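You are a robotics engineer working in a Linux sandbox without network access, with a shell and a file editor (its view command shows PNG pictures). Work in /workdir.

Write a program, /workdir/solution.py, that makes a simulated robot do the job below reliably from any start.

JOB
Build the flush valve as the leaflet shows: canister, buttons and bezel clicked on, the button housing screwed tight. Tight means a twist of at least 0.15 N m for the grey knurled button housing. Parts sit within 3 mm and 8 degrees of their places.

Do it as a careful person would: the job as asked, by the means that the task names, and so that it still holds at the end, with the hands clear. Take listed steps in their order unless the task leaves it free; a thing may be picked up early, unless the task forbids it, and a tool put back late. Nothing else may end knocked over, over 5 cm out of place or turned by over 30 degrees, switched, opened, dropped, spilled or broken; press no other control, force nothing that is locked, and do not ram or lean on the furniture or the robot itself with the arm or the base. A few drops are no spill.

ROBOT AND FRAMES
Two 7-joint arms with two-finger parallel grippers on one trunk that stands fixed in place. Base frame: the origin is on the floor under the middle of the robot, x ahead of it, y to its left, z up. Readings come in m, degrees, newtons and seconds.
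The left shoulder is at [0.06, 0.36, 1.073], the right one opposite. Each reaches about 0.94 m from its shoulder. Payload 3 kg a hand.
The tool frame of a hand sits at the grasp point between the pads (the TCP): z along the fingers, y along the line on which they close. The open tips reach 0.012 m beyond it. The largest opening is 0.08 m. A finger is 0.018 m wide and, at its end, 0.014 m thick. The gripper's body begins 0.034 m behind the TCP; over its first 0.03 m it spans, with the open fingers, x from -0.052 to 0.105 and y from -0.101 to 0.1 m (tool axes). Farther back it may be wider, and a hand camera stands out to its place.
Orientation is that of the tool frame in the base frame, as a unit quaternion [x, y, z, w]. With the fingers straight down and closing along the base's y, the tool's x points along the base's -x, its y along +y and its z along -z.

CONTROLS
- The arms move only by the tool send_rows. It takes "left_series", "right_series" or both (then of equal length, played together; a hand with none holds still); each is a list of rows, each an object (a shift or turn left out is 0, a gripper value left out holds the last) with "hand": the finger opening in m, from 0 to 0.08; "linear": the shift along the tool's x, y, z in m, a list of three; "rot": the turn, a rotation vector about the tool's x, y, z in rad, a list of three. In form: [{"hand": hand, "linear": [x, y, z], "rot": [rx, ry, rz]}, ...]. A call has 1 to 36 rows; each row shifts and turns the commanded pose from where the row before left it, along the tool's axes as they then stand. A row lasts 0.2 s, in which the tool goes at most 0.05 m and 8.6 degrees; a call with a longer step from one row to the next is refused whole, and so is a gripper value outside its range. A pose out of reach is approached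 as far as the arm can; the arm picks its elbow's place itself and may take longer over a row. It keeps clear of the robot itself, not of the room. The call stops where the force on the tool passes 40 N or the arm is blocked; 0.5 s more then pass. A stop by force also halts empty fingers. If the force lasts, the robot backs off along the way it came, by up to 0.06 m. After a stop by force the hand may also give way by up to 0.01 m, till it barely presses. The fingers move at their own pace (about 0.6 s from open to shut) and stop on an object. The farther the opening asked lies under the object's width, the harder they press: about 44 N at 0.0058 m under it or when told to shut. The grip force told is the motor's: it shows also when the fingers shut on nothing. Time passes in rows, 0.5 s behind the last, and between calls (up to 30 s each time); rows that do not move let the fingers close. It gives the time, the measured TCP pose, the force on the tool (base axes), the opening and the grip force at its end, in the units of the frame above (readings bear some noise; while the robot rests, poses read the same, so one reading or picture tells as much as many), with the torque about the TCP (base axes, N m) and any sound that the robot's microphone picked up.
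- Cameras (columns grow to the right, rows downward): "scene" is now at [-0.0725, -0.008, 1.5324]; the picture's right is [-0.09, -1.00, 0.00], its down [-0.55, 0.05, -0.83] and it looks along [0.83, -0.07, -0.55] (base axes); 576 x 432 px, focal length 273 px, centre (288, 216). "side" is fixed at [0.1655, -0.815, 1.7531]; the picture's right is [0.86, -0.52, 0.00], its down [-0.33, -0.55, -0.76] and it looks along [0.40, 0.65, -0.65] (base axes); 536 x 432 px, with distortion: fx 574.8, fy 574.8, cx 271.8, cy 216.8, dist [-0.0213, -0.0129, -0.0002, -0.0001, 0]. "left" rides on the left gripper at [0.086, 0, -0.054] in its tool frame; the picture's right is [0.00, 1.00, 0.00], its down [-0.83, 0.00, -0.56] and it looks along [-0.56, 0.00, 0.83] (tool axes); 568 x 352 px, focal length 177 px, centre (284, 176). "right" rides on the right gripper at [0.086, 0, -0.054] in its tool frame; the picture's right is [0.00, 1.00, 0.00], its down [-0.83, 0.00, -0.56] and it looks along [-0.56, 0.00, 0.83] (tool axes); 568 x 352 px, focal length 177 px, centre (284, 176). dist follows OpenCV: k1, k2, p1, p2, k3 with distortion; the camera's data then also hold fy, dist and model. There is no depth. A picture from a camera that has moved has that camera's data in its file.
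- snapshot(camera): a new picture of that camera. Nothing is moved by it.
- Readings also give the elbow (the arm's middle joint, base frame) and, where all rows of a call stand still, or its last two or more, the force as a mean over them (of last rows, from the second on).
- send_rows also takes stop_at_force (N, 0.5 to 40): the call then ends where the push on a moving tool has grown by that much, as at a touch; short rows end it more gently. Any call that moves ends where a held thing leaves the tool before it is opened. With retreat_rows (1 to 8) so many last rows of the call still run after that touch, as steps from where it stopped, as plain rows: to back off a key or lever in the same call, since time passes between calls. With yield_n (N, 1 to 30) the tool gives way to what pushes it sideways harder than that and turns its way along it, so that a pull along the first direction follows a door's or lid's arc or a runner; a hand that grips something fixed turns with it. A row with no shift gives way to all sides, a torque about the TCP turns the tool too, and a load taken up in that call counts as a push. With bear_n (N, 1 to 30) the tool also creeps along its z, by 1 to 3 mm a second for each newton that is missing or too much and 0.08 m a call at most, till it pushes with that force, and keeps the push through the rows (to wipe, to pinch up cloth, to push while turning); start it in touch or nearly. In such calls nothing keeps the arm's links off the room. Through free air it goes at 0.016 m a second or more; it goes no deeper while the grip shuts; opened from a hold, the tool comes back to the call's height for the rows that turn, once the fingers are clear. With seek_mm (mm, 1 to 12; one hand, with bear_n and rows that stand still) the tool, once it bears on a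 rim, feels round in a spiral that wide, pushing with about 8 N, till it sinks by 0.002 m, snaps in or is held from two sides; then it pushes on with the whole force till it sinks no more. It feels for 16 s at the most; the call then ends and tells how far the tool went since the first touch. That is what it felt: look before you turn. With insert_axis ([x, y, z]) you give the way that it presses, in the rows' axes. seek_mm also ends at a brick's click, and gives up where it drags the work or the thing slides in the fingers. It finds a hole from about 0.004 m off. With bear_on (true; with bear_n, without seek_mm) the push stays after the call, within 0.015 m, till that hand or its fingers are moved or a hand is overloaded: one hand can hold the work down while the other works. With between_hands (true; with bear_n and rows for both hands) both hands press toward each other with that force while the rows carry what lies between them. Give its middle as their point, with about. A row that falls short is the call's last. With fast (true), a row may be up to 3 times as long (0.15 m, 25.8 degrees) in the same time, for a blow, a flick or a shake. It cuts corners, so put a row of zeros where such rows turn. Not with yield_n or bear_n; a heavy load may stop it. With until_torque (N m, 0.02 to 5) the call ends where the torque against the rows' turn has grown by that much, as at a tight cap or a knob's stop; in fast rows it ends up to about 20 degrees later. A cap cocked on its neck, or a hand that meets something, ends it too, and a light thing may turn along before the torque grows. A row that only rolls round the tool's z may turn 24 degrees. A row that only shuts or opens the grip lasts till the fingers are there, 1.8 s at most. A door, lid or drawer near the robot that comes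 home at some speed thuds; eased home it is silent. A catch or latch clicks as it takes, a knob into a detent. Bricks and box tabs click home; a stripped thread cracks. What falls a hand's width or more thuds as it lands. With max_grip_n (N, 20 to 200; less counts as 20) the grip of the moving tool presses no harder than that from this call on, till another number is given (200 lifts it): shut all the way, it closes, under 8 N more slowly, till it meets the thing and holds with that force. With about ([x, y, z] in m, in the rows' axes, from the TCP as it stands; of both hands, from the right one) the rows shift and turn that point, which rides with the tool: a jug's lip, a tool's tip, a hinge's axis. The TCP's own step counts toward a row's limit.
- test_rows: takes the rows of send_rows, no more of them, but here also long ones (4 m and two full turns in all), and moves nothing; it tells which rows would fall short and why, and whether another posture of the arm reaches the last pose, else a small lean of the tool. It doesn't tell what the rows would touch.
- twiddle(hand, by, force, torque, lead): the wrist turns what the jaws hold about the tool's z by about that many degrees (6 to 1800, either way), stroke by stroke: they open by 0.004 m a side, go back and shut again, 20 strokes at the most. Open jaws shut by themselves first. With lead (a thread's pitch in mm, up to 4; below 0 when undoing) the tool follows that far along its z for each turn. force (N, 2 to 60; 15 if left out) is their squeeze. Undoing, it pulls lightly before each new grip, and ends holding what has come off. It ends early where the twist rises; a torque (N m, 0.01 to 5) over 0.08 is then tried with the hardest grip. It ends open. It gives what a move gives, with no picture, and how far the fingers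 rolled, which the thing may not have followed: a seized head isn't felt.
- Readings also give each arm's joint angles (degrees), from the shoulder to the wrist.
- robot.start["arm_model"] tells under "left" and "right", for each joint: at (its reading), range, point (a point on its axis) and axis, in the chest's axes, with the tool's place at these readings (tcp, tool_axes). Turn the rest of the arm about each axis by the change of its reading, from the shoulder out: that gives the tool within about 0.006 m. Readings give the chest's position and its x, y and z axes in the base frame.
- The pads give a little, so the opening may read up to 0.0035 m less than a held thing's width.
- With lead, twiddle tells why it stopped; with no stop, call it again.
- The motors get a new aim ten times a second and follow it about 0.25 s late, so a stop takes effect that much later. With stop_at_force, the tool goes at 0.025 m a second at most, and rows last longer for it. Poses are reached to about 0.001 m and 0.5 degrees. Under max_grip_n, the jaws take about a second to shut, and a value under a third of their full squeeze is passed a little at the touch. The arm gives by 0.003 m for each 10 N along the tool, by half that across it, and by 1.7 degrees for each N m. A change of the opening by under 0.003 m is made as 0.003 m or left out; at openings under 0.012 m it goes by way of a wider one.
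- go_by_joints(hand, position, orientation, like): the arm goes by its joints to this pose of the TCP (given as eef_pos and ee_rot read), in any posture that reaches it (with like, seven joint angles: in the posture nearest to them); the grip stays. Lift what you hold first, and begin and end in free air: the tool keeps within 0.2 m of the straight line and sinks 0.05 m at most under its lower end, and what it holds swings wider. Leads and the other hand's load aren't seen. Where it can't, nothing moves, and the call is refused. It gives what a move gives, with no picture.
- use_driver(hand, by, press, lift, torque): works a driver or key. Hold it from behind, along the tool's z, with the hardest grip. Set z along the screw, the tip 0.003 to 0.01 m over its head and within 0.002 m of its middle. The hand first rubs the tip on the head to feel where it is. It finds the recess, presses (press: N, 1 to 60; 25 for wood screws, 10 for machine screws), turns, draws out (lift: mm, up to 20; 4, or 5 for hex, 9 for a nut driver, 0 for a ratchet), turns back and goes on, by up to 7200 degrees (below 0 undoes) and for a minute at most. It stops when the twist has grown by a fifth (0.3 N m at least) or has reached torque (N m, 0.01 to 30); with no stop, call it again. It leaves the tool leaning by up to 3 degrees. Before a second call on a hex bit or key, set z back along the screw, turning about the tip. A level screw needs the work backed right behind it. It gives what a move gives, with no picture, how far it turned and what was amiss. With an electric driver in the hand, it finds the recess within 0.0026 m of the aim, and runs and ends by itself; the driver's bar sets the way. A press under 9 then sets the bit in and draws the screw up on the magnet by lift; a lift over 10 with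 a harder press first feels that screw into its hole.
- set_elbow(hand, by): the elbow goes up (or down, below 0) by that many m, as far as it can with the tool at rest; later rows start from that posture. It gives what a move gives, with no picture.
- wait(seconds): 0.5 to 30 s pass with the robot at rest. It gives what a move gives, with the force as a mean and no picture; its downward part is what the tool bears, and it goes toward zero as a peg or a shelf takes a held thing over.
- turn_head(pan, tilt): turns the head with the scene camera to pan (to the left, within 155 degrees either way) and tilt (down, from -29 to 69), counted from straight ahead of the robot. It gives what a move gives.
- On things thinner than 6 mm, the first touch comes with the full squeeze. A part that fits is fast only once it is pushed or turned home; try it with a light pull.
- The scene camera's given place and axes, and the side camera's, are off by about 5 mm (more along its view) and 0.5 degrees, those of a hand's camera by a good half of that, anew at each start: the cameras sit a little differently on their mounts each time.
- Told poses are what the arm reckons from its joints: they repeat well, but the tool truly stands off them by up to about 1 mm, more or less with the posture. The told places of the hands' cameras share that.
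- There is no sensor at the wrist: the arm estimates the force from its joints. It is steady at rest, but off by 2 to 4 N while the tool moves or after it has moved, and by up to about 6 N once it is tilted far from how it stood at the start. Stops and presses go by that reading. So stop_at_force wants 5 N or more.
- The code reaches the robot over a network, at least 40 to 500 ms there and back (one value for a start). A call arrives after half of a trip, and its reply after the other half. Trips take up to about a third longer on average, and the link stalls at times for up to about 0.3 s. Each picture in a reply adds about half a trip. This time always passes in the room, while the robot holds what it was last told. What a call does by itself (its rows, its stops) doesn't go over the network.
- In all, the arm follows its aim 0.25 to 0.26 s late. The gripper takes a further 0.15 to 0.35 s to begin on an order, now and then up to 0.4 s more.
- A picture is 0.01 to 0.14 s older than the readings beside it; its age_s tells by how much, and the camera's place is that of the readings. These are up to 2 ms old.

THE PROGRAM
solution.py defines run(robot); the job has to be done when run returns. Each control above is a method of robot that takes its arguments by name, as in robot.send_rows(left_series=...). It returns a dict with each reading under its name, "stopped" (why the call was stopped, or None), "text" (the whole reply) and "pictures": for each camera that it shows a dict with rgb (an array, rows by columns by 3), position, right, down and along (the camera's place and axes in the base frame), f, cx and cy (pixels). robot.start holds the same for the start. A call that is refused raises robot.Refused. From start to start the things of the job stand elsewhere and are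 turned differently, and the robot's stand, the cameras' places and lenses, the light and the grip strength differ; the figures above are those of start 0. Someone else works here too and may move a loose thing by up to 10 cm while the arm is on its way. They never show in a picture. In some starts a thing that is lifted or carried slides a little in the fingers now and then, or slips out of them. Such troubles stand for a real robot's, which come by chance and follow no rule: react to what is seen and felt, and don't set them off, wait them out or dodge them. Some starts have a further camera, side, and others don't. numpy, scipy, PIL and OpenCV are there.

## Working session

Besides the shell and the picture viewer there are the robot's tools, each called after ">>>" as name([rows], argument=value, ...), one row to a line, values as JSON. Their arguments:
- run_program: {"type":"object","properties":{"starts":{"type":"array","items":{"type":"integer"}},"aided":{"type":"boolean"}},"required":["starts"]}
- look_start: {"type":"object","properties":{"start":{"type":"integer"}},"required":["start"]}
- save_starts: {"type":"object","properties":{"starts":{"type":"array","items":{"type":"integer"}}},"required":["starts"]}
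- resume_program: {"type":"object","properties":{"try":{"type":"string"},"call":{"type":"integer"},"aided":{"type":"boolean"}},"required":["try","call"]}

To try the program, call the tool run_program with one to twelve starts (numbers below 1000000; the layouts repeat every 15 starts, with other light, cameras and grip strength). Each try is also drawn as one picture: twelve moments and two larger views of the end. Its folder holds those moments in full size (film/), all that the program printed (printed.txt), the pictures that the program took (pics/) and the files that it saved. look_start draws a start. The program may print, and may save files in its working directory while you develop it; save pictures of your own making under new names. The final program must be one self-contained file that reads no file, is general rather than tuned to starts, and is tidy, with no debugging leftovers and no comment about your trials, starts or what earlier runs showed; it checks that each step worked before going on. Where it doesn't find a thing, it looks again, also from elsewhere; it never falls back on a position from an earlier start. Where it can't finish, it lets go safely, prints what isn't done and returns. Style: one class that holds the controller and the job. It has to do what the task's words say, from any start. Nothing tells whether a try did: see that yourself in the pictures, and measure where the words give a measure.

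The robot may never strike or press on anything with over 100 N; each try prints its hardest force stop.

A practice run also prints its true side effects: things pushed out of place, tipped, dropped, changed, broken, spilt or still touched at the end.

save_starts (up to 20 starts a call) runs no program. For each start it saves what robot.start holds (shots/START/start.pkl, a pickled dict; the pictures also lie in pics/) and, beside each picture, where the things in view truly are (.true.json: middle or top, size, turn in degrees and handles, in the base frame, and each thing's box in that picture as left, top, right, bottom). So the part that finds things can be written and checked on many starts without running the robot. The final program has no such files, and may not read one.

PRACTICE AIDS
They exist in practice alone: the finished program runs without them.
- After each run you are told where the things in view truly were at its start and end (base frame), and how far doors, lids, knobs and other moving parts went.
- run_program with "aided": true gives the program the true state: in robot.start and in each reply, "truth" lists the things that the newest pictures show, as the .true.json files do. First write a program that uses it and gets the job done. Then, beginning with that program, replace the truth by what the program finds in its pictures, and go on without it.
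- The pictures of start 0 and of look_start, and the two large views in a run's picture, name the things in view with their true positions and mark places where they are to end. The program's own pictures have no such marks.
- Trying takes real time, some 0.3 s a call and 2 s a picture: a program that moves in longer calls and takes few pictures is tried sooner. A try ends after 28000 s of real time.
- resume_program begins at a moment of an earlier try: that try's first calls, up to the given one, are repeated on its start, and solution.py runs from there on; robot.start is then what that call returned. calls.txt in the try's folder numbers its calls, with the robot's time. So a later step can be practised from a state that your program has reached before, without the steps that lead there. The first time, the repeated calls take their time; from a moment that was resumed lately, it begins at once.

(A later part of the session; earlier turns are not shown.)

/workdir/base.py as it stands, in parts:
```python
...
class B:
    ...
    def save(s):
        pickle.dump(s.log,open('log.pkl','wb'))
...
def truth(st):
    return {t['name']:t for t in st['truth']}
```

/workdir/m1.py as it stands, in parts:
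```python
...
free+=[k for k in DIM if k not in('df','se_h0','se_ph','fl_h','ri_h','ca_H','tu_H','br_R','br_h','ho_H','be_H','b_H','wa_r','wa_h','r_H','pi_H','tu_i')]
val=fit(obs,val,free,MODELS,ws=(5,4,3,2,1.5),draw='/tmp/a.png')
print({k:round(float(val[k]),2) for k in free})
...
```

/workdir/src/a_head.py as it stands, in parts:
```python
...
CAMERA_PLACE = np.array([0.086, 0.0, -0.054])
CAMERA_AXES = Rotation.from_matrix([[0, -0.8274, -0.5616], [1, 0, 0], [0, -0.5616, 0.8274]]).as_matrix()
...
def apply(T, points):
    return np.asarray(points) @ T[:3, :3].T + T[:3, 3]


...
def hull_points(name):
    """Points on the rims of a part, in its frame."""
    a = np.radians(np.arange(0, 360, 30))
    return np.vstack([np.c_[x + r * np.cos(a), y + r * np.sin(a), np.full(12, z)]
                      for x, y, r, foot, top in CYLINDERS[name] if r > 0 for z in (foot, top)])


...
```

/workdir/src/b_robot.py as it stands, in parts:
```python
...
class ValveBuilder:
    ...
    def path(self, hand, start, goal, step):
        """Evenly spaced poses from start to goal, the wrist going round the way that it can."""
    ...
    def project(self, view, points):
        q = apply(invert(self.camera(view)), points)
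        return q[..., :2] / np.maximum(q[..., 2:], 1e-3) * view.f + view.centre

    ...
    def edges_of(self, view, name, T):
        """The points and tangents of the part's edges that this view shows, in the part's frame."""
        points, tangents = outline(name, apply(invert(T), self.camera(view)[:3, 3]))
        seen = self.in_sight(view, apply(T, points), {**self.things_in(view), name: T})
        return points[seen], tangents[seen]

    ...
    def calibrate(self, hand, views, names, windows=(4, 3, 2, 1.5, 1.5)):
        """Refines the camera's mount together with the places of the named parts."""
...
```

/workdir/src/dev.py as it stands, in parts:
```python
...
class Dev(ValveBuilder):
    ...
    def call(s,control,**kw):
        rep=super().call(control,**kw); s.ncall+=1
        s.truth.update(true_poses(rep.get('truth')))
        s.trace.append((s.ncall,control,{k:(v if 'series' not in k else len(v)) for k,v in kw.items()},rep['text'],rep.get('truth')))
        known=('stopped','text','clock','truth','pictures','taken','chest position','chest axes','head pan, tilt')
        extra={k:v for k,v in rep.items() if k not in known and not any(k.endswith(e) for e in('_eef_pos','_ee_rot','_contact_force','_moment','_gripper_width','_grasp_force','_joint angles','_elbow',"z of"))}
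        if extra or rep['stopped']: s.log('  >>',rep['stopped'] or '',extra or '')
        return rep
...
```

```bash
cd /workdir; sed -i "s/known=('stopped',/known=('left_mean force','right_mean force','stopped',/" src/dev.py; cat > off.py <<'E'
"""offline helpers"""
import pickle,glob,re,sys,time,json,os
from PIL import Image
def source(extra=()):
    return ''.join(open(f).read() for f in sorted(glob.glob('/workdir/src/[a-c]_*.py')))+open('/workdir/src/dev.py').read()
exec(compile(source(),'all','exec'))
class Fake:
    def __init__(s): s.start=pickle.load(open('/workdir/shots/0/start.pkl','rb'))
def rundir(run): return run if os.path.isdir(run) else glob.glob(f'/workdir/runs/{run}')[0]
def load(run):
    d=rundir(run); D=pickle.load(open(d+'/trace.pkl','rb'))
    files=sorted(f for f in glob.glob(d+'/pics/*.png') if not os.path.basename(f).startswith('000'))
    files.sort(key=lambda f:int(os.path.basename(f).split('_')[0]))
    files=[f for f in files if 'left' in f or 'right' in f][-len(D['views']):]
    V={}
    for v,f in zip(D['views'],files):
        v=SimpleNamespace(**v); v.file=f; v.rgb=np.asarray(Image.open(f).convert('RGB')); v.image=cv2.GaussianBlur(v.rgb.astype(np.float32),(0,0),.6); v.maps={}; V[v.n]=v
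    return V,D['trace']
def builder(v=None):
    b=ValveBuilder(Fake())
    if v is not None:
        b.mount[v.hand]=v.mount; b.world=dict(v.world); b.held[v.hand]=v.held and SimpleNamespace(name=v.held[0],pose=v.held[1])
    return b
def tile(b,v,things,S=320,label='',pad=24):
    uv=[b.project(v,apply(T,b.edges_of(v,n,T)[0])) for n,T in things]
    allp=np.vstack([b.project(v,apply(T,hull_points(n))) for n,T in things]); allp=np.clip(allp,0,[568,352])
    mid=(allp.max(0)+allp.min(0))/2; z=S/((allp.max(0)-allp.min(0)).max()+pad)
    A=np.array([[z,0,S/2-z*mid[0]],[0,z,S/2-z*mid[1]]]); im=cv2.warpAffine(v.rgb,A,(S,S),flags=cv2.INTER_CUBIC)
    for k,U in enumerate(uv):
        for u in U: cv2.circle(im,tuple(np.round((u*z+A[:,2])*8).astype(int)),7,[(255,0,255),(0,255,255),(0,255,0)][k%3],-1,cv2.LINE_AA,3)
    cv2.putText(im,'%s %s'%(v.n,label),(2,12),0,.45,(0,255,0)); return im
def sheet(tiles,out='/tmp/a.png',cols=5):
    tiles=list(tiles)
    while len(tiles)%cols: tiles.append(tiles[0]*0)
    Image.fromarray(np.vstack([np.hstack(tiles[i:i+cols]) for i in range(0,len(tiles),cols)])).save(out)
def mstr(M): return '%s %s'%((M[:3,3]-CAMERA_PLACE)*1000,np.degrees(Rotation.from_matrix(M[:3,:3]@CAMERA_AXES.T).as_rotvec()))
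E
cat > o1.py <<'E'
from off import *
tiles=[]
SAMP={'seat':('white',20,35),'washer':('red',15,6),'tube':('black',18,3.5),'float':('yellow',17.5,32),'ring':('steel',16,10),'canister':('blue',23,85),'pipe':('white',15,80),'brace':('orange',6,10),'housing':('grey',21,40),'green rod':('g',1,30),'blue rod':('b',1,30),'small button':('g',0.5,18),'large button':('b',1,18),'bezel':('chrome',25,33),'board':('wood',25,8)}
st={}
for run in sorted(glob.glob('runs/006*')):
    V,tr=load(run)
    for hand,names in (('left',['float','canister','brace','housing','ring','seat','tube']),('right',['washer','bezel','seat','pipe','large button','small button','blue rod','green rod'])):
        views=[v for v in V.values() if v.hand==hand]
        b=builder(); b.world=dict(views[-1].truth); t=time.time()
        b.calibrate(hand,views,names,windows=(8,6,4,3,2,1.5,1.5))
        print(run,hand,mstr(b.mount[hand]),'%.1fs'%(time.time()-t),np.array([(b.world[n]-views[-1].truth[n])[:2,3]*1000 for n in names]).mean(0))
        w0,m0=dict(b.world),b.mount[hand]
        b.calibrate(hand,views[1:5],names,windows=(2,1.5,1.5)); print('    spin only        ',mstr(b.mount[hand])); b.world,b.mount[hand]=dict(w0),m0
        b.calibrate(hand,views,names[:3],windows=(2,1.5,1.5)); print('    first three      ',mstr(b.mount[hand])); b.world,b.mount[hand]=dict(w0),m0
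        b.calibrate(hand,views,names[3:],windows=(2,1.5,1.5)); print('    others           ',mstr(b.mount[hand])); b.world,b.mount[hand]=dict(w0),m0
        if run.endswith('27'): tiles+=[views[i].rgb for i in(1,2,3)]
sheet(tiles,cols=3)
E
python3 o1.py
```

```text
runs/006_start16 left [-2.85 -1.85  2.15] [ 0.21  0.15 -0.37] 1.1s [0.49 0.13]
    spin only         [-2.76 -1.58  2.09] [ 0.29  0.13 -0.36]
    first three       [-2.71 -1.32  2.37] [ 0.35  0.09 -0.34]
    others            [-3.19 -1.74  2.37] [ 0.24  0.19 -0.38]
runs/006_start16 right [ 2.81 -2.17 -1.06] [ 0.07 -0.3   0.14] 0.9s [-0.11 -0.29]
    spin only         [ 2.82 -2.17 -0.94] [ 0.09 -0.32  0.14]
    first three       [ 2.99 -1.89 -1.21] [ 0.14 -0.34  0.15]
    others            [ 3.09 -2.54 -1.09] [ 0.02 -0.36  0.1 ]
runs/006_start27 left [ 3.7  -3.56 -0.77] [-0.28 -0.22 -0.08] 1.1s [ 0.07 -0.65]
    spin only         [ 3.84 -3.68 -0.59] [-0.28 -0.25 -0.11]
    first three       [ 3.85 -3.52 -0.59] [-0.27 -0.25 -0.06]
    others            [ 3.91 -3.76 -0.41] [-0.31 -0.28 -0.12]
runs/006_start27 right [-1.34  2.97  2.96] [ 0.27 -0.09 -0.07] 0.8s [-0.35 -0.07]
    spin only         [-1.12  2.82  2.84] [ 0.21 -0.13 -0.08]
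    first three       [-1.11  2.88  3.47] [ 0.23 -0.18 -0.08]
    others            [-1.87  2.81  2.7 ] [ 0.23 -0.01  0.  ]
runs/006_start41 left [-1.75  0.1   0.25] [-0.35 -0.31 -0.16] 1.1s [ 0.1  -0.47]
    spin only         [-1.95  0.67 -0.6 ] [-0.3  -0.26 -0.13]
    first three       [-2.41  0.99  0.05] [-0.26 -0.26 -0.09]
    others            [-1.97  0.4   0.18] [-0.35 -0.3  -0.03]
runs/006_start41 right [ 2.18  1.85 -4.75] [-0.03 -0.08  0.07] 0.8s [0.24 0.01]
    spin only         [ 2.15  1.98 -5.44] [-0.03 -0.01  0.08]
    first three       [ 2.19  2.17 -4.81] [ 0.01 -0.07  0.1 ]
    others            [ 1.92  1.99 -5.48] [-0.02  0.03  0.14]
runs/006_start7 left [-2.13 -0.1  -1.84] [0.32 0.02 0.13] 1.1s [ 0.3  -1.43]
    spin only         [-1.98 -0.15 -2.05] [0.34 0.01 0.09]
    first three       [-2.21  0.11 -1.94] [0.36 0.04 0.15]
    others            [-2.03 -0.28 -1.56] [ 0.28 -0.02  0.12]
runs/006_start7 right [ 0.05  1.06 -1.23] [ 0.29 -0.04  0.1 ] 0.9s [ 1.   -0.14]
    spin only         [-0.02  1.07 -1.23] [ 0.3  -0.03  0.07]
    first three       [-0.03  0.78 -0.83] [ 0.21 -0.04  0.11]
    others            [ 0.1   0.94 -1.58] [ 0.27 -0.05  0.08]
```

View /tmp/a.png

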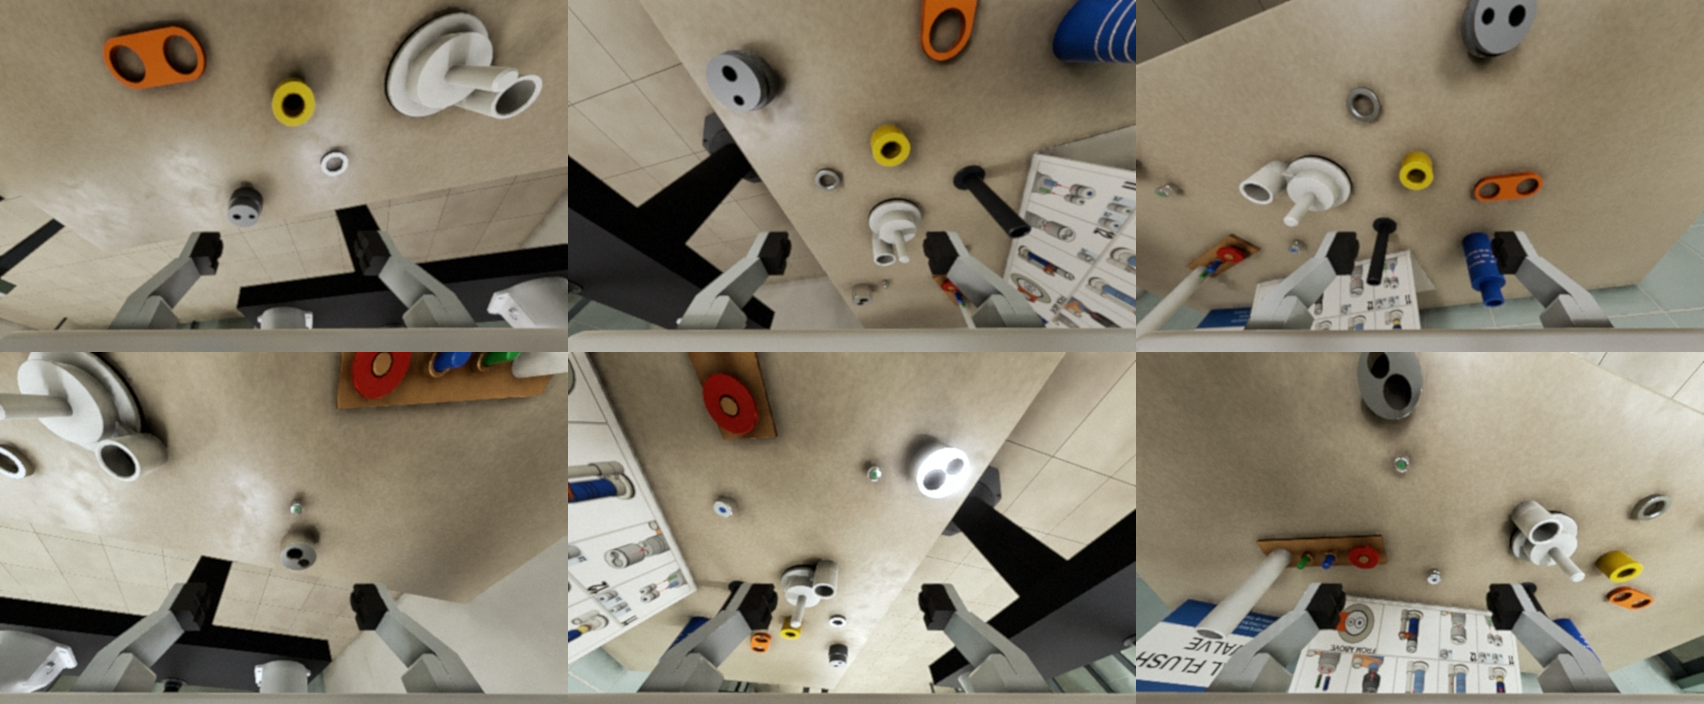

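```bash
cd /workdir; ls; ls runs; cat src/a_head.py
```

```text
base.py
e1.py
e2.py
e3.py
e4.py
kin.py
lay.py
m1.py
m2.py
meas.py
mont.py
o1.py
off.py
pics
runs
shots
solution.py
src
start0
val5.pkl
002_start6
003_start3
004_start1
005_start4
006_start16
006_start27
006_start41
006_start7
"""Builds the dual flush valve of the leaflet with two arms and their hand cameras."""
from types import SimpleNamespace

import cv2
import numpy as np
from scipy.spatial.transform import Rotation

MM = 0.001
TABLE = 0.74
UP = np.array([0.0, 0.0, 1.0])
HANDS = ('left', 'right')

# The robot. SENSE is the sign of the last joint's turn when the hand turns left.
SHOULDER = {'left': np.array([0.06, 0.36, 1.073]), 'right': np.array([0.06, -0.36, 1.073])}
SENSE = {'left': 1, 'right': -1}
ARM_SPAN, WRIST_BACK, WRIST_SIDE = 0.719, 0.207, 0.088
FINGERS_DOWN = np.diag([-1.0, 1.0, -1.0])
CAMERA_PLACE = np.array([0.086, 0.0, -0.054])
CAMERA_AXES = Rotation.from_matrix([[0, -0.8274, -0.5616], [1, 0, 0], [0, -0.5616, 0.8274]]).as_matrix()

# Parts as upright cylinders in mm: x, y, radius (below 0: a bore), foot, top, and the edges
# that show well in a picture (t: top rim, b: bottom rim, s: the two sides).
SHAPES = {
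    'seat': [(0, 0, 46.3, 0, 11, 't'), (0, 0, 31, 11, 35, 'ts'), (0, 0, 6.5, 35, 84, 's'),
             (0, 0, 6.0, 84, 84.6, 't'), (58, 0, 18.9, 0, 50, 'ts'), (58, 0, -15.2, 20, 50, 't')],
    'washer': [(0, 0, 23, 0, 6, 'tb'), (0, 0, -7.3, 0, 6, '')],
    'tube': [(0, 0, 23.3, 0, 3.5, 'tb'), (0, 0, 11.3, 3.5, 104, 'ts'), (0, 0, -7.3, 0, 104, '')],
    'float': [(0, 0, 22.4, 0, 32, 'tsb'), (0, 0, -12.7, 0, 32, 't')],
    'ring': [(0, 0, 18.6, 0, 10, 't'), (0, 0, -13.3, 0, 10, 't')],
    'canister': [(0, 0, 28.8, 0, 85, 'tsb'), (0, 0, 16.5, 85, 112, 'ts'), (0, 0, -12.3, 0, 112, 't')],
    'pipe': [(0, 0, 15, 0, 125, 'tsb'), (0, 0, -11.5, 0, 125, 't')],
    'brace': [(-29, 0, 22.5, 0, 10, 't'), (29, 0, 22.5, 0, 10, 't'), (-15, 0, 22.5, 0, 10, ''),
              (0, 0, 22.5, 0, 10, ''), (15, 0, 22.5, 0, 10, ''), (-29, 0, -17, 0, 10, 't'),
              (29, 0, -17, 0, 10, 't')],
    'housing': [(0, 0, 27.3, 0, 22, 'sb'), (0, 0, 24, 22, 40, 'ts'), (-9.5, 0, -6.8, 25, 40, 't'),
                (13.5, 0, -5.3, 25, 40, 't')],
    'green rod': [(0, 0, 4.7, 0, 30, 'ts')],
    'blue rod': [(0, 0, 6.2, 0, 30, 'ts')],
    'small button': [(0, 0, 8.2, 0, 17, 't'), (0, 0, 2.8, 17, 18, 't')],
    'large button': [(0, 0, 11.9, 0, 17, 't'), (0, 0, 4.3, 17, 18, 't')],
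    'bezel': [(0, 0, 27.2, 0, 33, 't'), (-9.5, 0, -12.1, 0, 33, 't'), (13.5, 0, -8.7, 0, 33, 't')],
    'board': [(x, 0, 30, 0, 8, '') for x in range(-75, 76, 25)],
}
CYLINDERS = {name: np.array([c[:5] for c in shape], float) * MM for name, shape in SHAPES.items()}


def pose(p, R=None):
    """The 4 x 4 matrix of a place and a turn."""
    T = np.eye(4)
    T[:3, 3] = p
    if R is not None:
        T[:3, :3] = R
    return T


def apply(T, points):
    return np.asarray(points) @ T[:3, :3].T + T[:3, 3]


def invert(T):
    return pose(-T[:3, :3].T @ T[:3, 3], T[:3, :3].T)


def shifted(T, by):
    return pose(T[:3, 3] + by, T[:3, :3])


def turn(rotvec):
    return Rotation.from_rotvec(rotvec).as_matrix()


def yawed(degrees):
    return turn(UP * np.radians(degrees))


def yaw_of(T):
    return np.degrees(np.arctan2(T[1, 0], T[0, 0]))


def tilt_of(T):
    return np.degrees(np.arccos(np.clip(T[2, 2], -1, 1)))


def wrap(degrees, period=360):
    return (degrees + period / 2) % period - period / 2


def hand_axes(heading, pitch=0.0):
    """Fingers down, the camera looking along the heading, the tips leaning that way by pitch."""
    return yawed(heading) @ turn([0, -np.radians(pitch), 0]) @ FINGERS_DOWN


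def bearing(hand, p):
    return np.degrees(np.arctan2(p[1] - SHOULDER[hand][1], p[0] - SHOULDER[hand][0]))


def wrist_roll(hand, T):
    """About what the last joint reads at this tool pose."""
    heading = np.degrees(np.arctan2(-T[0, 1], T[1, 1]))
    return wrap(SENSE[hand] * (heading - bearing(hand, T[:3, 3])) + 45) - 45


def heading_of(hand, T):
    """The hand's heading, counted the way round that the last joint permits."""
    return bearing(hand, T[:3, 3]) + SENSE[hand] * wrist_roll(hand, T)


def spare_reach(hand, T):
    """How much the arm could still stretch at this tool pose."""
    d = (SHOULDER[hand] - T[:3, 3]) @ T[:3, :3] + [0, 0, WRIST_BACK]
    return ARM_SPAN - np.hypot(d[2], np.hypot(d[0], d[1]) - WRIST_SIDE)


def grid(xs, ys, zs):
    return np.stack(np.meshgrid(xs, ys, zs), -1).reshape(-1, 3)


def gripper_points(opening):
    """Points on the fingers, the body and the camera, in the tool frame."""
    finger = np.vstack([grid([-9, -3, 3, 9], [0, 7, 14], [12, 3, -6]),
                        grid([-10.5, 0, 10.5], [2, 11, 20], [-15]),
                        grid([-10.5, 0, 10.5], [2, 14, 26], [-26])]) * MM + [0, opening / 2, 0]
    body = np.vstack([grid(np.linspace(-52, 36, 9), np.linspace(-101, 101, 19), [-34]),
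                      grid([-52, 36], np.linspace(-101, 101, 11), [-55, -80, -105]),
                      grid(np.linspace(47, 105, 6), np.linspace(-30, 30, 6), [-34]),
                      grid([105], np.linspace(-30, 30, 5), [-50, -65, -80]),
                      grid([-60, 60], [-45, 0, 45], [-130, -170, -210])]) * MM
    return np.vstack([finger, finger * [1, -1, 1], body])


def inside_gripper(points, opening):
    x, y, z = np.abs(points[..., 0]), np.abs(points[..., 1]) - opening / 2, points[..., 2]
    finger = (x < 0.0115) & (z < 0.0135) & (y > -0.002) & (y < 0.016 + 0.3 * (0.012 - z))
    return finger | ((z < -0.032) & (x < 0.03))


def inside_part(name, points):
    """Which points, given in the part's frame, lie in its material."""
    solid = np.zeros(points.shape[:-1], bool)
    for x, y, r, foot, top in CYLINDERS[name]:
        within = (points[..., 0] - x) ** 2 + (points[..., 1] - y) ** 2 < (r - 0.15 * MM) ** 2
        slack = 0.05 * MM if r < 0 else -0.05 * MM
        within &= (points[..., 2] > foot - abs(slack)) & (points[..., 2] < top + slack)
        solid = solid | within if r > 0 else solid & ~within
    return solid


def height_of(name):
    return CYLINDERS[name][:, 4].max()


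def radius_of(name):
    c = CYLINDERS[name]
    return (np.hypot(c[:, 0], c[:, 1]) + c[:, 2]).max()


def hull_points(name):
    """Points on the rims of a part, in its frame."""
    a = np.radians(np.arange(0, 360, 30))
    return np.vstack([np.c_[x + r * np.cos(a), y + r * np.sin(a), np.full(12, z)]
                      for x, y, r, foot, top in CYLINDERS[name] if r > 0 for z in (foot, top)])


def outline(name, eye):
    """Points and tangents of a part's edges as seen from eye, all in the part's frame."""
    points, tangents, outside = [], [], []
    for (x, y, r, foot, top), (*_, edges) in zip(CYLINDERS[name], SHAPES[name]):
        count = int(np.clip(abs(r) / MM * 3.5, 20, 64))
        a = (np.arange(count) + 0.3) * 2 * np.pi / count
        rings = [(a, np.full(count, z), dz) for z, dz, e in ((foot, 1, 'b'), (top, -1, 't')) if e in edges]
        away = np.hypot(eye[0] - x, eye[1] - y)
        if 's' in edges and away > 1.05 * r:
            z = np.linspace(foot, top, int(np.clip((top - foot) / MM / 2, 8, 30)) + 2)[1:-1]
            toward = np.arctan2(eye[1] - y, eye[0] - x)
            rings += [(np.full(len(z), toward + side * np.arccos(r / away)), z, 0) for side in (-1, 1)]
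        for a, z, dz in rings:
            radial = np.c_[np.cos(a), np.sin(a), 0 * a]
            points.append(np.c_[x + 0 * z, y + 0 * z, z] + abs(r) * radial)
            tangents.append(np.cross(UP, radial) if dz else np.tile(UP, (len(z), 1)))
            outside.append(points[-1] + (np.sign(r) * radial + dz * UP) * 0.3 * MM)
    real = ~inside_part(name, np.vstack(outside))
    return np.vstack(points)[real], np.vstack(tangents)[real]


def edge_offsets(image, pixels, normals, window):
    """How far along each normal the best edge within the window lies, and its contrast."""
    s = np.arange(-window - 1, window + 1.01, 0.25)
    along = normals[:, ::-1] * [1, -1]
    profile = 0
    for side in (-1, 0, 1):
        at = (pixels[:, None] + normals[:, None] * s[:, None] + side * along[:, None]).astype(np.float32)
        profile = profile + cv2.remap(image, at[..., 0], at[..., 1], cv2.INTER_CUBIC) / 3
    slope, s = np.linalg.norm(profile[:, 4:] - profile[:, :-4], axis=2), s[2:-2]
    peaks = slope[:, 1:-1] * ((slope[:, 1:-1] >= slope[:, :-2]) & (slope[:, 1:-1] > slope[:, 2:]))
    i = np.arange(len(pixels))
    j = (np.sqrt(peaks) * np.exp(-(s[1:-1] / window) ** 2)).argmax(1) + 1
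    a, b, c = slope[i, j - 1], slope[i, j], slope[i, j + 1]
    return s[j] + np.clip(0.125 * (a - c) / np.minimum(a - 2 * b + c, -1e-6), -0.25, 0.25), peaks[i, j - 1]
```

```bash
cd /workdir; cat src/b_robot.py
```

```text
class Trouble(Exception):
    """A step did not work."""


class ValveBuilder:
    def __init__(self, robot):
        self.robot = robot
        self.reading = dict(robot.start)
        self.sounds = []
        self.aim = {hand: self.read_pose(hand) for hand in HANDS}
        self.offset = {hand: np.zeros(3) for hand in HANDS}
        self.mount = {hand: pose(CAMERA_PLACE, CAMERA_AXES) for hand in HANDS}
        self.held = {hand: None for hand in HANDS}
        self.world = {}
        self.leaflet = None
        self.built = []

    # ------------------------------------------------------------------ moving

    def call(self, control, **arguments):
        reply = getattr(self.robot, control)(**arguments)
        self.reading.update(reply)
        self.sounds += [str(value) for key, value in reply.items() if 'sound' in key]
        return reply

    def read_pose(self, hand):
        R = Rotation.from_quat(self.reading[hand + '_ee_rot']).as_matrix()
        return pose(self.reading[hand + '_eef_pos'], R)

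    def tool(self, hand):
        """The measured tool pose, in the frame that this hand's camera reports in."""
        return shifted(self.read_pose(hand), self.offset[hand])

    def opening(self, hand):
        return self.reading[hand + '_gripper_width']

    def push(self, hand):
        """The upward force on the tool."""
        return self.reading[hand + '_contact_force'][2]

    def path(self, hand, start, goal, step):
        """Evenly spaced poses from start to goal, the wrist going round the way that it can."""
        first, last = heading_of(hand, start), heading_of(hand, goal)
        lean = yawed(-first) @ start[:3, :3]
        swing = Rotation.from_matrix(yawed(-last) @ goal[:3, :3] @ lean.T).as_rotvec()
        shift = goal[:3, 3] - start[:3, 3]
        angle = np.hypot(last - first, np.degrees(np.linalg.norm(swing)))
        count = int(max(1, np.ceil(np.linalg.norm(shift) / step), np.ceil(angle / 8)))
        return [pose(start[:3, 3] + s * shift, yawed(first + s * (last - first)) @ turn(s * swing) @ lean)
                for s in np.arange(1, count + 1) / count]

    def move(self, hand, *goals, step=0.04, opening=None, rest=1, **options):
        """Takes the tool through the goals on straight lines. Returns why it stopped, or None."""
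        poses = [self.aim[hand]]
        for goal in goals:
            poses += self.path(hand, poses[-1], shifted(goal, -self.offset[hand]), step)
            poses += poses[-1:]
        poses = poses[:-1] + poses[-1:] * rest
        rows = []
        for before, after in zip(poses, poses[1:]):
            change = invert(before) @ after
            rows.append({'linear': change[:3, 3].tolist(),
                         'rot': Rotation.from_matrix(change[:3, :3]).as_rotvec().tolist()})
        if opening is not None:
            rows[0]['hand'] = float(opening)
        for first in range(0, len(rows), 36):
            stopped = self.call('send_rows', **{hand + '_series': rows[first:first + 36]}, **options)['stopped']
            if stopped:
                self.aim[hand] = self.read_pose(hand)
                return stopped
        self.aim[hand] = poses[-1]
        miss = invert(self.read_pose(hand)) @ poses[-1]
        if np.linalg.norm(miss[:3, 3]) > 0.008 or Rotation.from_matrix(miss[:3, :3]).magnitude() > 0.04:
            self.aim[hand] = self.read_pose(hand)
            return 'fell short'
        return None

    def go(self, hand, *goals, **options):
        """A move through free air."""
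        stopped = self.move(hand, *goals, **options)
        if stopped:
            raise Trouble(f'the {hand} arm stopped: {stopped}')

    def aimed(self, hand):
        return shifted(self.aim[hand], self.offset[hand])

    def set_fingers(self, hand, opening):
        self.call('send_rows', **{hand + '_series': [{'hand': float(np.clip(opening, 0, 0.08))}, {}]})

    def clearance(self, points, skip=()):
        """The least gap between these points and the known things, each as a column on the table."""
        gap = 1.0
        for name, T in self.world.items():
            if name in skip or np.linalg.norm(points[:, :2] - T[:2, 3], axis=1).min() > 0.15:
                continue
            for x, y, r, foot, top in CYLINDERS[name]:
                if r > 0:
                    ends = apply(T, [[x, y, foot], [x, y, top]])
                    for end in ends[1:] if tilt_of(T) < 10 else np.linspace(*ends, 6) + UP * r:
                        side = np.linalg.norm(points[:, :2] - end[:2], axis=1) - r
                        over = points[:, 2] - end[2]
                        apart = np.hypot(np.maximum(side, 0), np.maximum(over, 0))
                        gap = min(gap, np.where(apart > 0, apart, np.maximum(side, over)).min())
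        if self.leaflet is not None:
            q = apply(invert(self.leaflet), points)
            gap = min(gap, np.maximum.reduce([np.abs(q[:, 1]) - 0.21, 0.342 * q[:, 2] - 0.94 * q[:, 0],
                                              q[:, 2] - 0.265]).min() - 0.004)
        return gap

    def bulk(self, hand, opening=None):
        """Points of the gripper and of what it holds, in the tool frame."""
        points = gripper_points(self.opening(hand) if opening is None else opening)
        held = self.held[hand]
        return np.vstack([points, apply(held.pose, hull_points(held.name))]) if held else points

    def travel(self, hand, goal, opening=None, rest=1):
        """Goes to the goal by way of a height that clears everything between."""
        start = self.aimed(hand)
        points = self.bulk(hand) if opening is None else np.vstack([self.bulk(hand), self.bulk(hand, opening)])

        def free(a, b, margin):
            return all(self.clearance(apply(T, points)) > margin for T in self.path(hand, a, b, 0.015))

        ends = min(self.clearance(apply(T, points)) for T in (start, goal))
        if ends > 0.004 and free(start, goal, min(0.015, ends - 0.001)):
            return self.go(hand, goal, opening=opening, rest=rest)
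        for z in np.arange(max(start[2, 3], goal[2, 3]), 1.15, 0.015):
            over = [shifted(T, UP * (z - T[2, 3])) for T in (start, goal)]
            if free(*over, 0.015):
                return self.go(hand, *over, goal, opening=opening, rest=rest)
        raise Trouble(f'no free way for the {hand} arm')

    def park(self, hand):
        p = SHOULDER[hand] + [0.48, 0.06 * SENSE[hand], -0.08]
        if np.linalg.norm(self.aimed(hand)[:3, 3] - p) > 0.01:
            self.travel(hand, pose(p, hand_axes(bearing(hand, p))), rest=0)

    # ------------------------------------------------------------------ seeing

    def snap(self, hand):
        picture = self.call('snapshot', camera=hand)['pictures'][hand]
        axes = Rotation.from_matrix(np.array([picture[k] for k in ('right', 'down', 'along')]).T).as_matrix()
        tool = pose(picture['position'], axes) @ invert(pose(CAMERA_PLACE, CAMERA_AXES))
        self.offset[hand] += 0.6 * (tool[:3, 3] - self.tool(hand)[:3, 3])
        return SimpleNamespace(hand=hand, tool=tool, f=picture['f'], opening=self.opening(hand),
                               centre=np.array([picture['cx'], picture['cy']]) - 0.5, rgb=picture['rgb'],
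                               image=cv2.GaussianBlur(picture['rgb'].astype(np.float32), (0, 0), 0.6))

    def camera(self, view):
        return view.tool @ self.mount[view.hand]

    def project(self, view, points):
        q = apply(invert(self.camera(view)), points)
        return q[..., :2] / np.maximum(q[..., 2:], 1e-3) * view.f + view.centre

    def in_sight(self, view, points, things):
        """Which points are in the picture with neither the gripper nor one of the things before them."""
        pixels = self.project(view, points)
        seen = np.all((pixels > 4) & (pixels < np.array(view.rgb.shape[1::-1]) - 5), axis=1)
        rays = self.camera(view)[:3, 3] - points
        length = np.linalg.norm(rays, axis=1, keepdims=True)
        steps = np.r_[np.arange(0.7, 8, 0.9), np.arange(8, 40, 2), np.arange(40, 200, 4)] * MM
        trail = points[:, None] + np.minimum(steps / length, 1)[..., None] * rays[:, None]
        for name, T in things.items():
            middle = apply(T, UP * height_of(name) / 2) - points
            along = np.clip((middle * rays).sum(1, keepdims=True) / length ** 2, 0, 1)
            near = seen & (np.linalg.norm(middle - along * rays, axis=1) < radius_of(name) + height_of(name) / 2)
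            if near.any():
                seen[near] = ~inside_part(name, apply(invert(T), trail[near])).any(1)
        close = np.arange(0.02, 0.15, 0.002) / length
        trail = points[:, None] + np.maximum(1 - close, 0)[..., None] * rays[:, None]
        return seen & ~inside_gripper(apply(invert(view.tool), trail), view.opening).any(1)

    def things_in(self, view):
        held = self.held[view.hand]
        return {**self.world, held.name: view.tool @ held.pose} if held else dict(self.world)

    def edges_of(self, view, name, T):
        """The points and tangents of the part's edges that this view shows, in the part's frame."""
        points, tangents = outline(name, apply(invert(T), self.camera(view)[:3, 3]))
        seen = self.in_sight(view, apply(T, points), {**self.things_in(view), name: T})
        return points[seen], tangents[seen]

    def match(self, view, T, edges, window):
        """For each edge point: its place, its miss in pixels, the contrast, and pixels per m of shift."""
        points = apply(T, edges[0])
        pixels = self.project(view, points)
        tangents = self.project(view, apply(T, edges[0] + 1e-4 * edges[1])) - pixels
        normals = tangents[:, ::-1] * [1, -1] / (np.linalg.norm(tangents, axis=1, keepdims=True) + 1e-9)
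        miss, contrast = edge_offsets(view.image, pixels, normals, window)
        camera = self.camera(view)
        depth = (points - camera[:3, 3]) @ camera[:3, 2]
        slope = np.c_[normals * view.f, -(normals * (pixels - view.centre)).sum(1)] / depth[:, None]
        return points, miss, contrast, slope @ camera[:3, :3].T

    @staticmethod
    def weights(miss, contrast, window):
        return np.clip((contrast - 3) / 15, 0, 1) / (1 + (miss / max(0.35, window / 4)) ** 2) ** 2

    def fit(self, name, T, views, spread, windows=(5, 3, 2, 1.5, 1.5), in_hand=False, anchor=None):
        """Refines a part's pose on its edges in the views; in_hand: the pose is in the tool frame.

        spread: how far it may be from the anchor along (mm) and about (degrees) its frame's x, y, z.
        Returns the pose and the share of its edges that were found there."""
        anchor = T if anchor is None else anchor
        prior = np.diag(1 / (np.array(spread, float) * np.repeat([MM, np.pi / 180], 3) + 1e-7) ** 2)
        frames = [view.tool if in_hand else np.eye(4) for view in views]
        pivot = UP * height_of(name) / 2
        found = total = 0
        for round_, window in enumerate(windows):
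            if round_ % 2 == 0:
                edges = [self.edges_of(view, name, frame @ T) for view, frame in zip(views, frames)]
            off = np.r_[apply(T, pivot) - apply(anchor, pivot),
                        Rotation.from_matrix(T[:3, :3] @ anchor[:3, :3].T).as_rotvec()]
            normal, pull = prior.copy(), -prior @ off
            found = total = 0
            for view, frame, edge in zip(views, frames, edges):
                if len(edge[0]):
                    points, miss, contrast, slope = self.match(view, frame @ T, edge, window)
                    lever = np.cross(points - apply(frame @ T, pivot), slope)
                    jacobian = np.c_[slope @ frame[:3, :3], lever @ frame[:3, :3]]
                    weighted = jacobian.T * self.weights(miss, contrast, window)
                    normal, pull = normal + weighted @ jacobian, pull + weighted @ miss
                    found += ((np.abs(miss) < 0.7) & (contrast > 5)).sum()
                    total += len(miss)
            change = np.linalg.solve(normal, pull)
            T = pose(apply(T, pivot) + change[:3], turn(change[3:]) @ T[:3, :3]) @ pose(-pivot)
        return T, found / max(total, 20)

    def calibrate(self, hand, views, names, windows=(4, 3, 2, 1.5, 1.5)):
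        """Refines the camera's mount together with the places of the named parts."""
        count = 6 + 3 * len(names)
        prior = np.diag(1 / np.r_[[5 * MM] * 3, [0.008] * 3, [3 * MM, 3 * MM, 0.05] * len(names)] ** 2)
        for window in windows:
            normal, pull = prior.copy(), np.zeros(count)
            for k, name in enumerate(names):
                T = self.world[name]
                for view in views:
                    edge = self.edges_of(view, name, T)
                    if len(edge[0]):
                        points, miss, contrast, slope = self.match(view, T, edge, window)
                        jacobian = np.zeros((len(miss), count))
                        jacobian[:, :3] = -slope @ view.tool[:3, :3]
                        jacobian[:, 3:6] = -np.cross(points - self.camera(view)[:3, 3], slope) @ view.tool[:3, :3]
                        jacobian[:, 6 + 3 * k:9 + 3 * k] = np.c_[slope[:, :2], np.cross(points - T[:3, 3], slope)[:, 2]]
                        weighted = jacobian.T * self.weights(miss, contrast, window)
                        normal, pull = normal + weighted @ jacobian, pull + weighted @ miss
            change = np.linalg.solve(normal, pull)
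            mount = self.mount[hand]
            self.mount[hand] = pose(mount[:3, 3] + change[:3], turn(change[3:6]) @ mount[:3, :3])
            for name, (dx, dy, angle) in zip(names, change[6:].reshape(-1, 3)):
                T = self.world[name]
                self.world[name] = pose(T[:3, 3] + [dx, dy, 0], turn(UP * angle) @ T[:3, :3])

    def survey_views(self, hand):
        """Pictures of this hand's half of the table: the wrist spun on one spot, then shifted."""
        p = np.array([0.68, 0.19 * SENSE[hand], TABLE + 0.175])
        views = []
        for shift, roll in (((-0.06, 0.08, 0.03), 0), ((0, 0, 0), -180), ((0, 0, 0), -90), ((0, 0, 0), 0),
                            ((0, 0, 0), 90), ((0.07, -0.07, 0.01), 0)):
            q = p + np.array(shift) * [1, SENSE[hand], 1]
            goal = pose(q, hand_axes(bearing(hand, q) + SENSE[hand] * roll))
            self.go(hand, goal, opening=0.08, rest=2)
            views.append(self.snap(hand))
        return views
```

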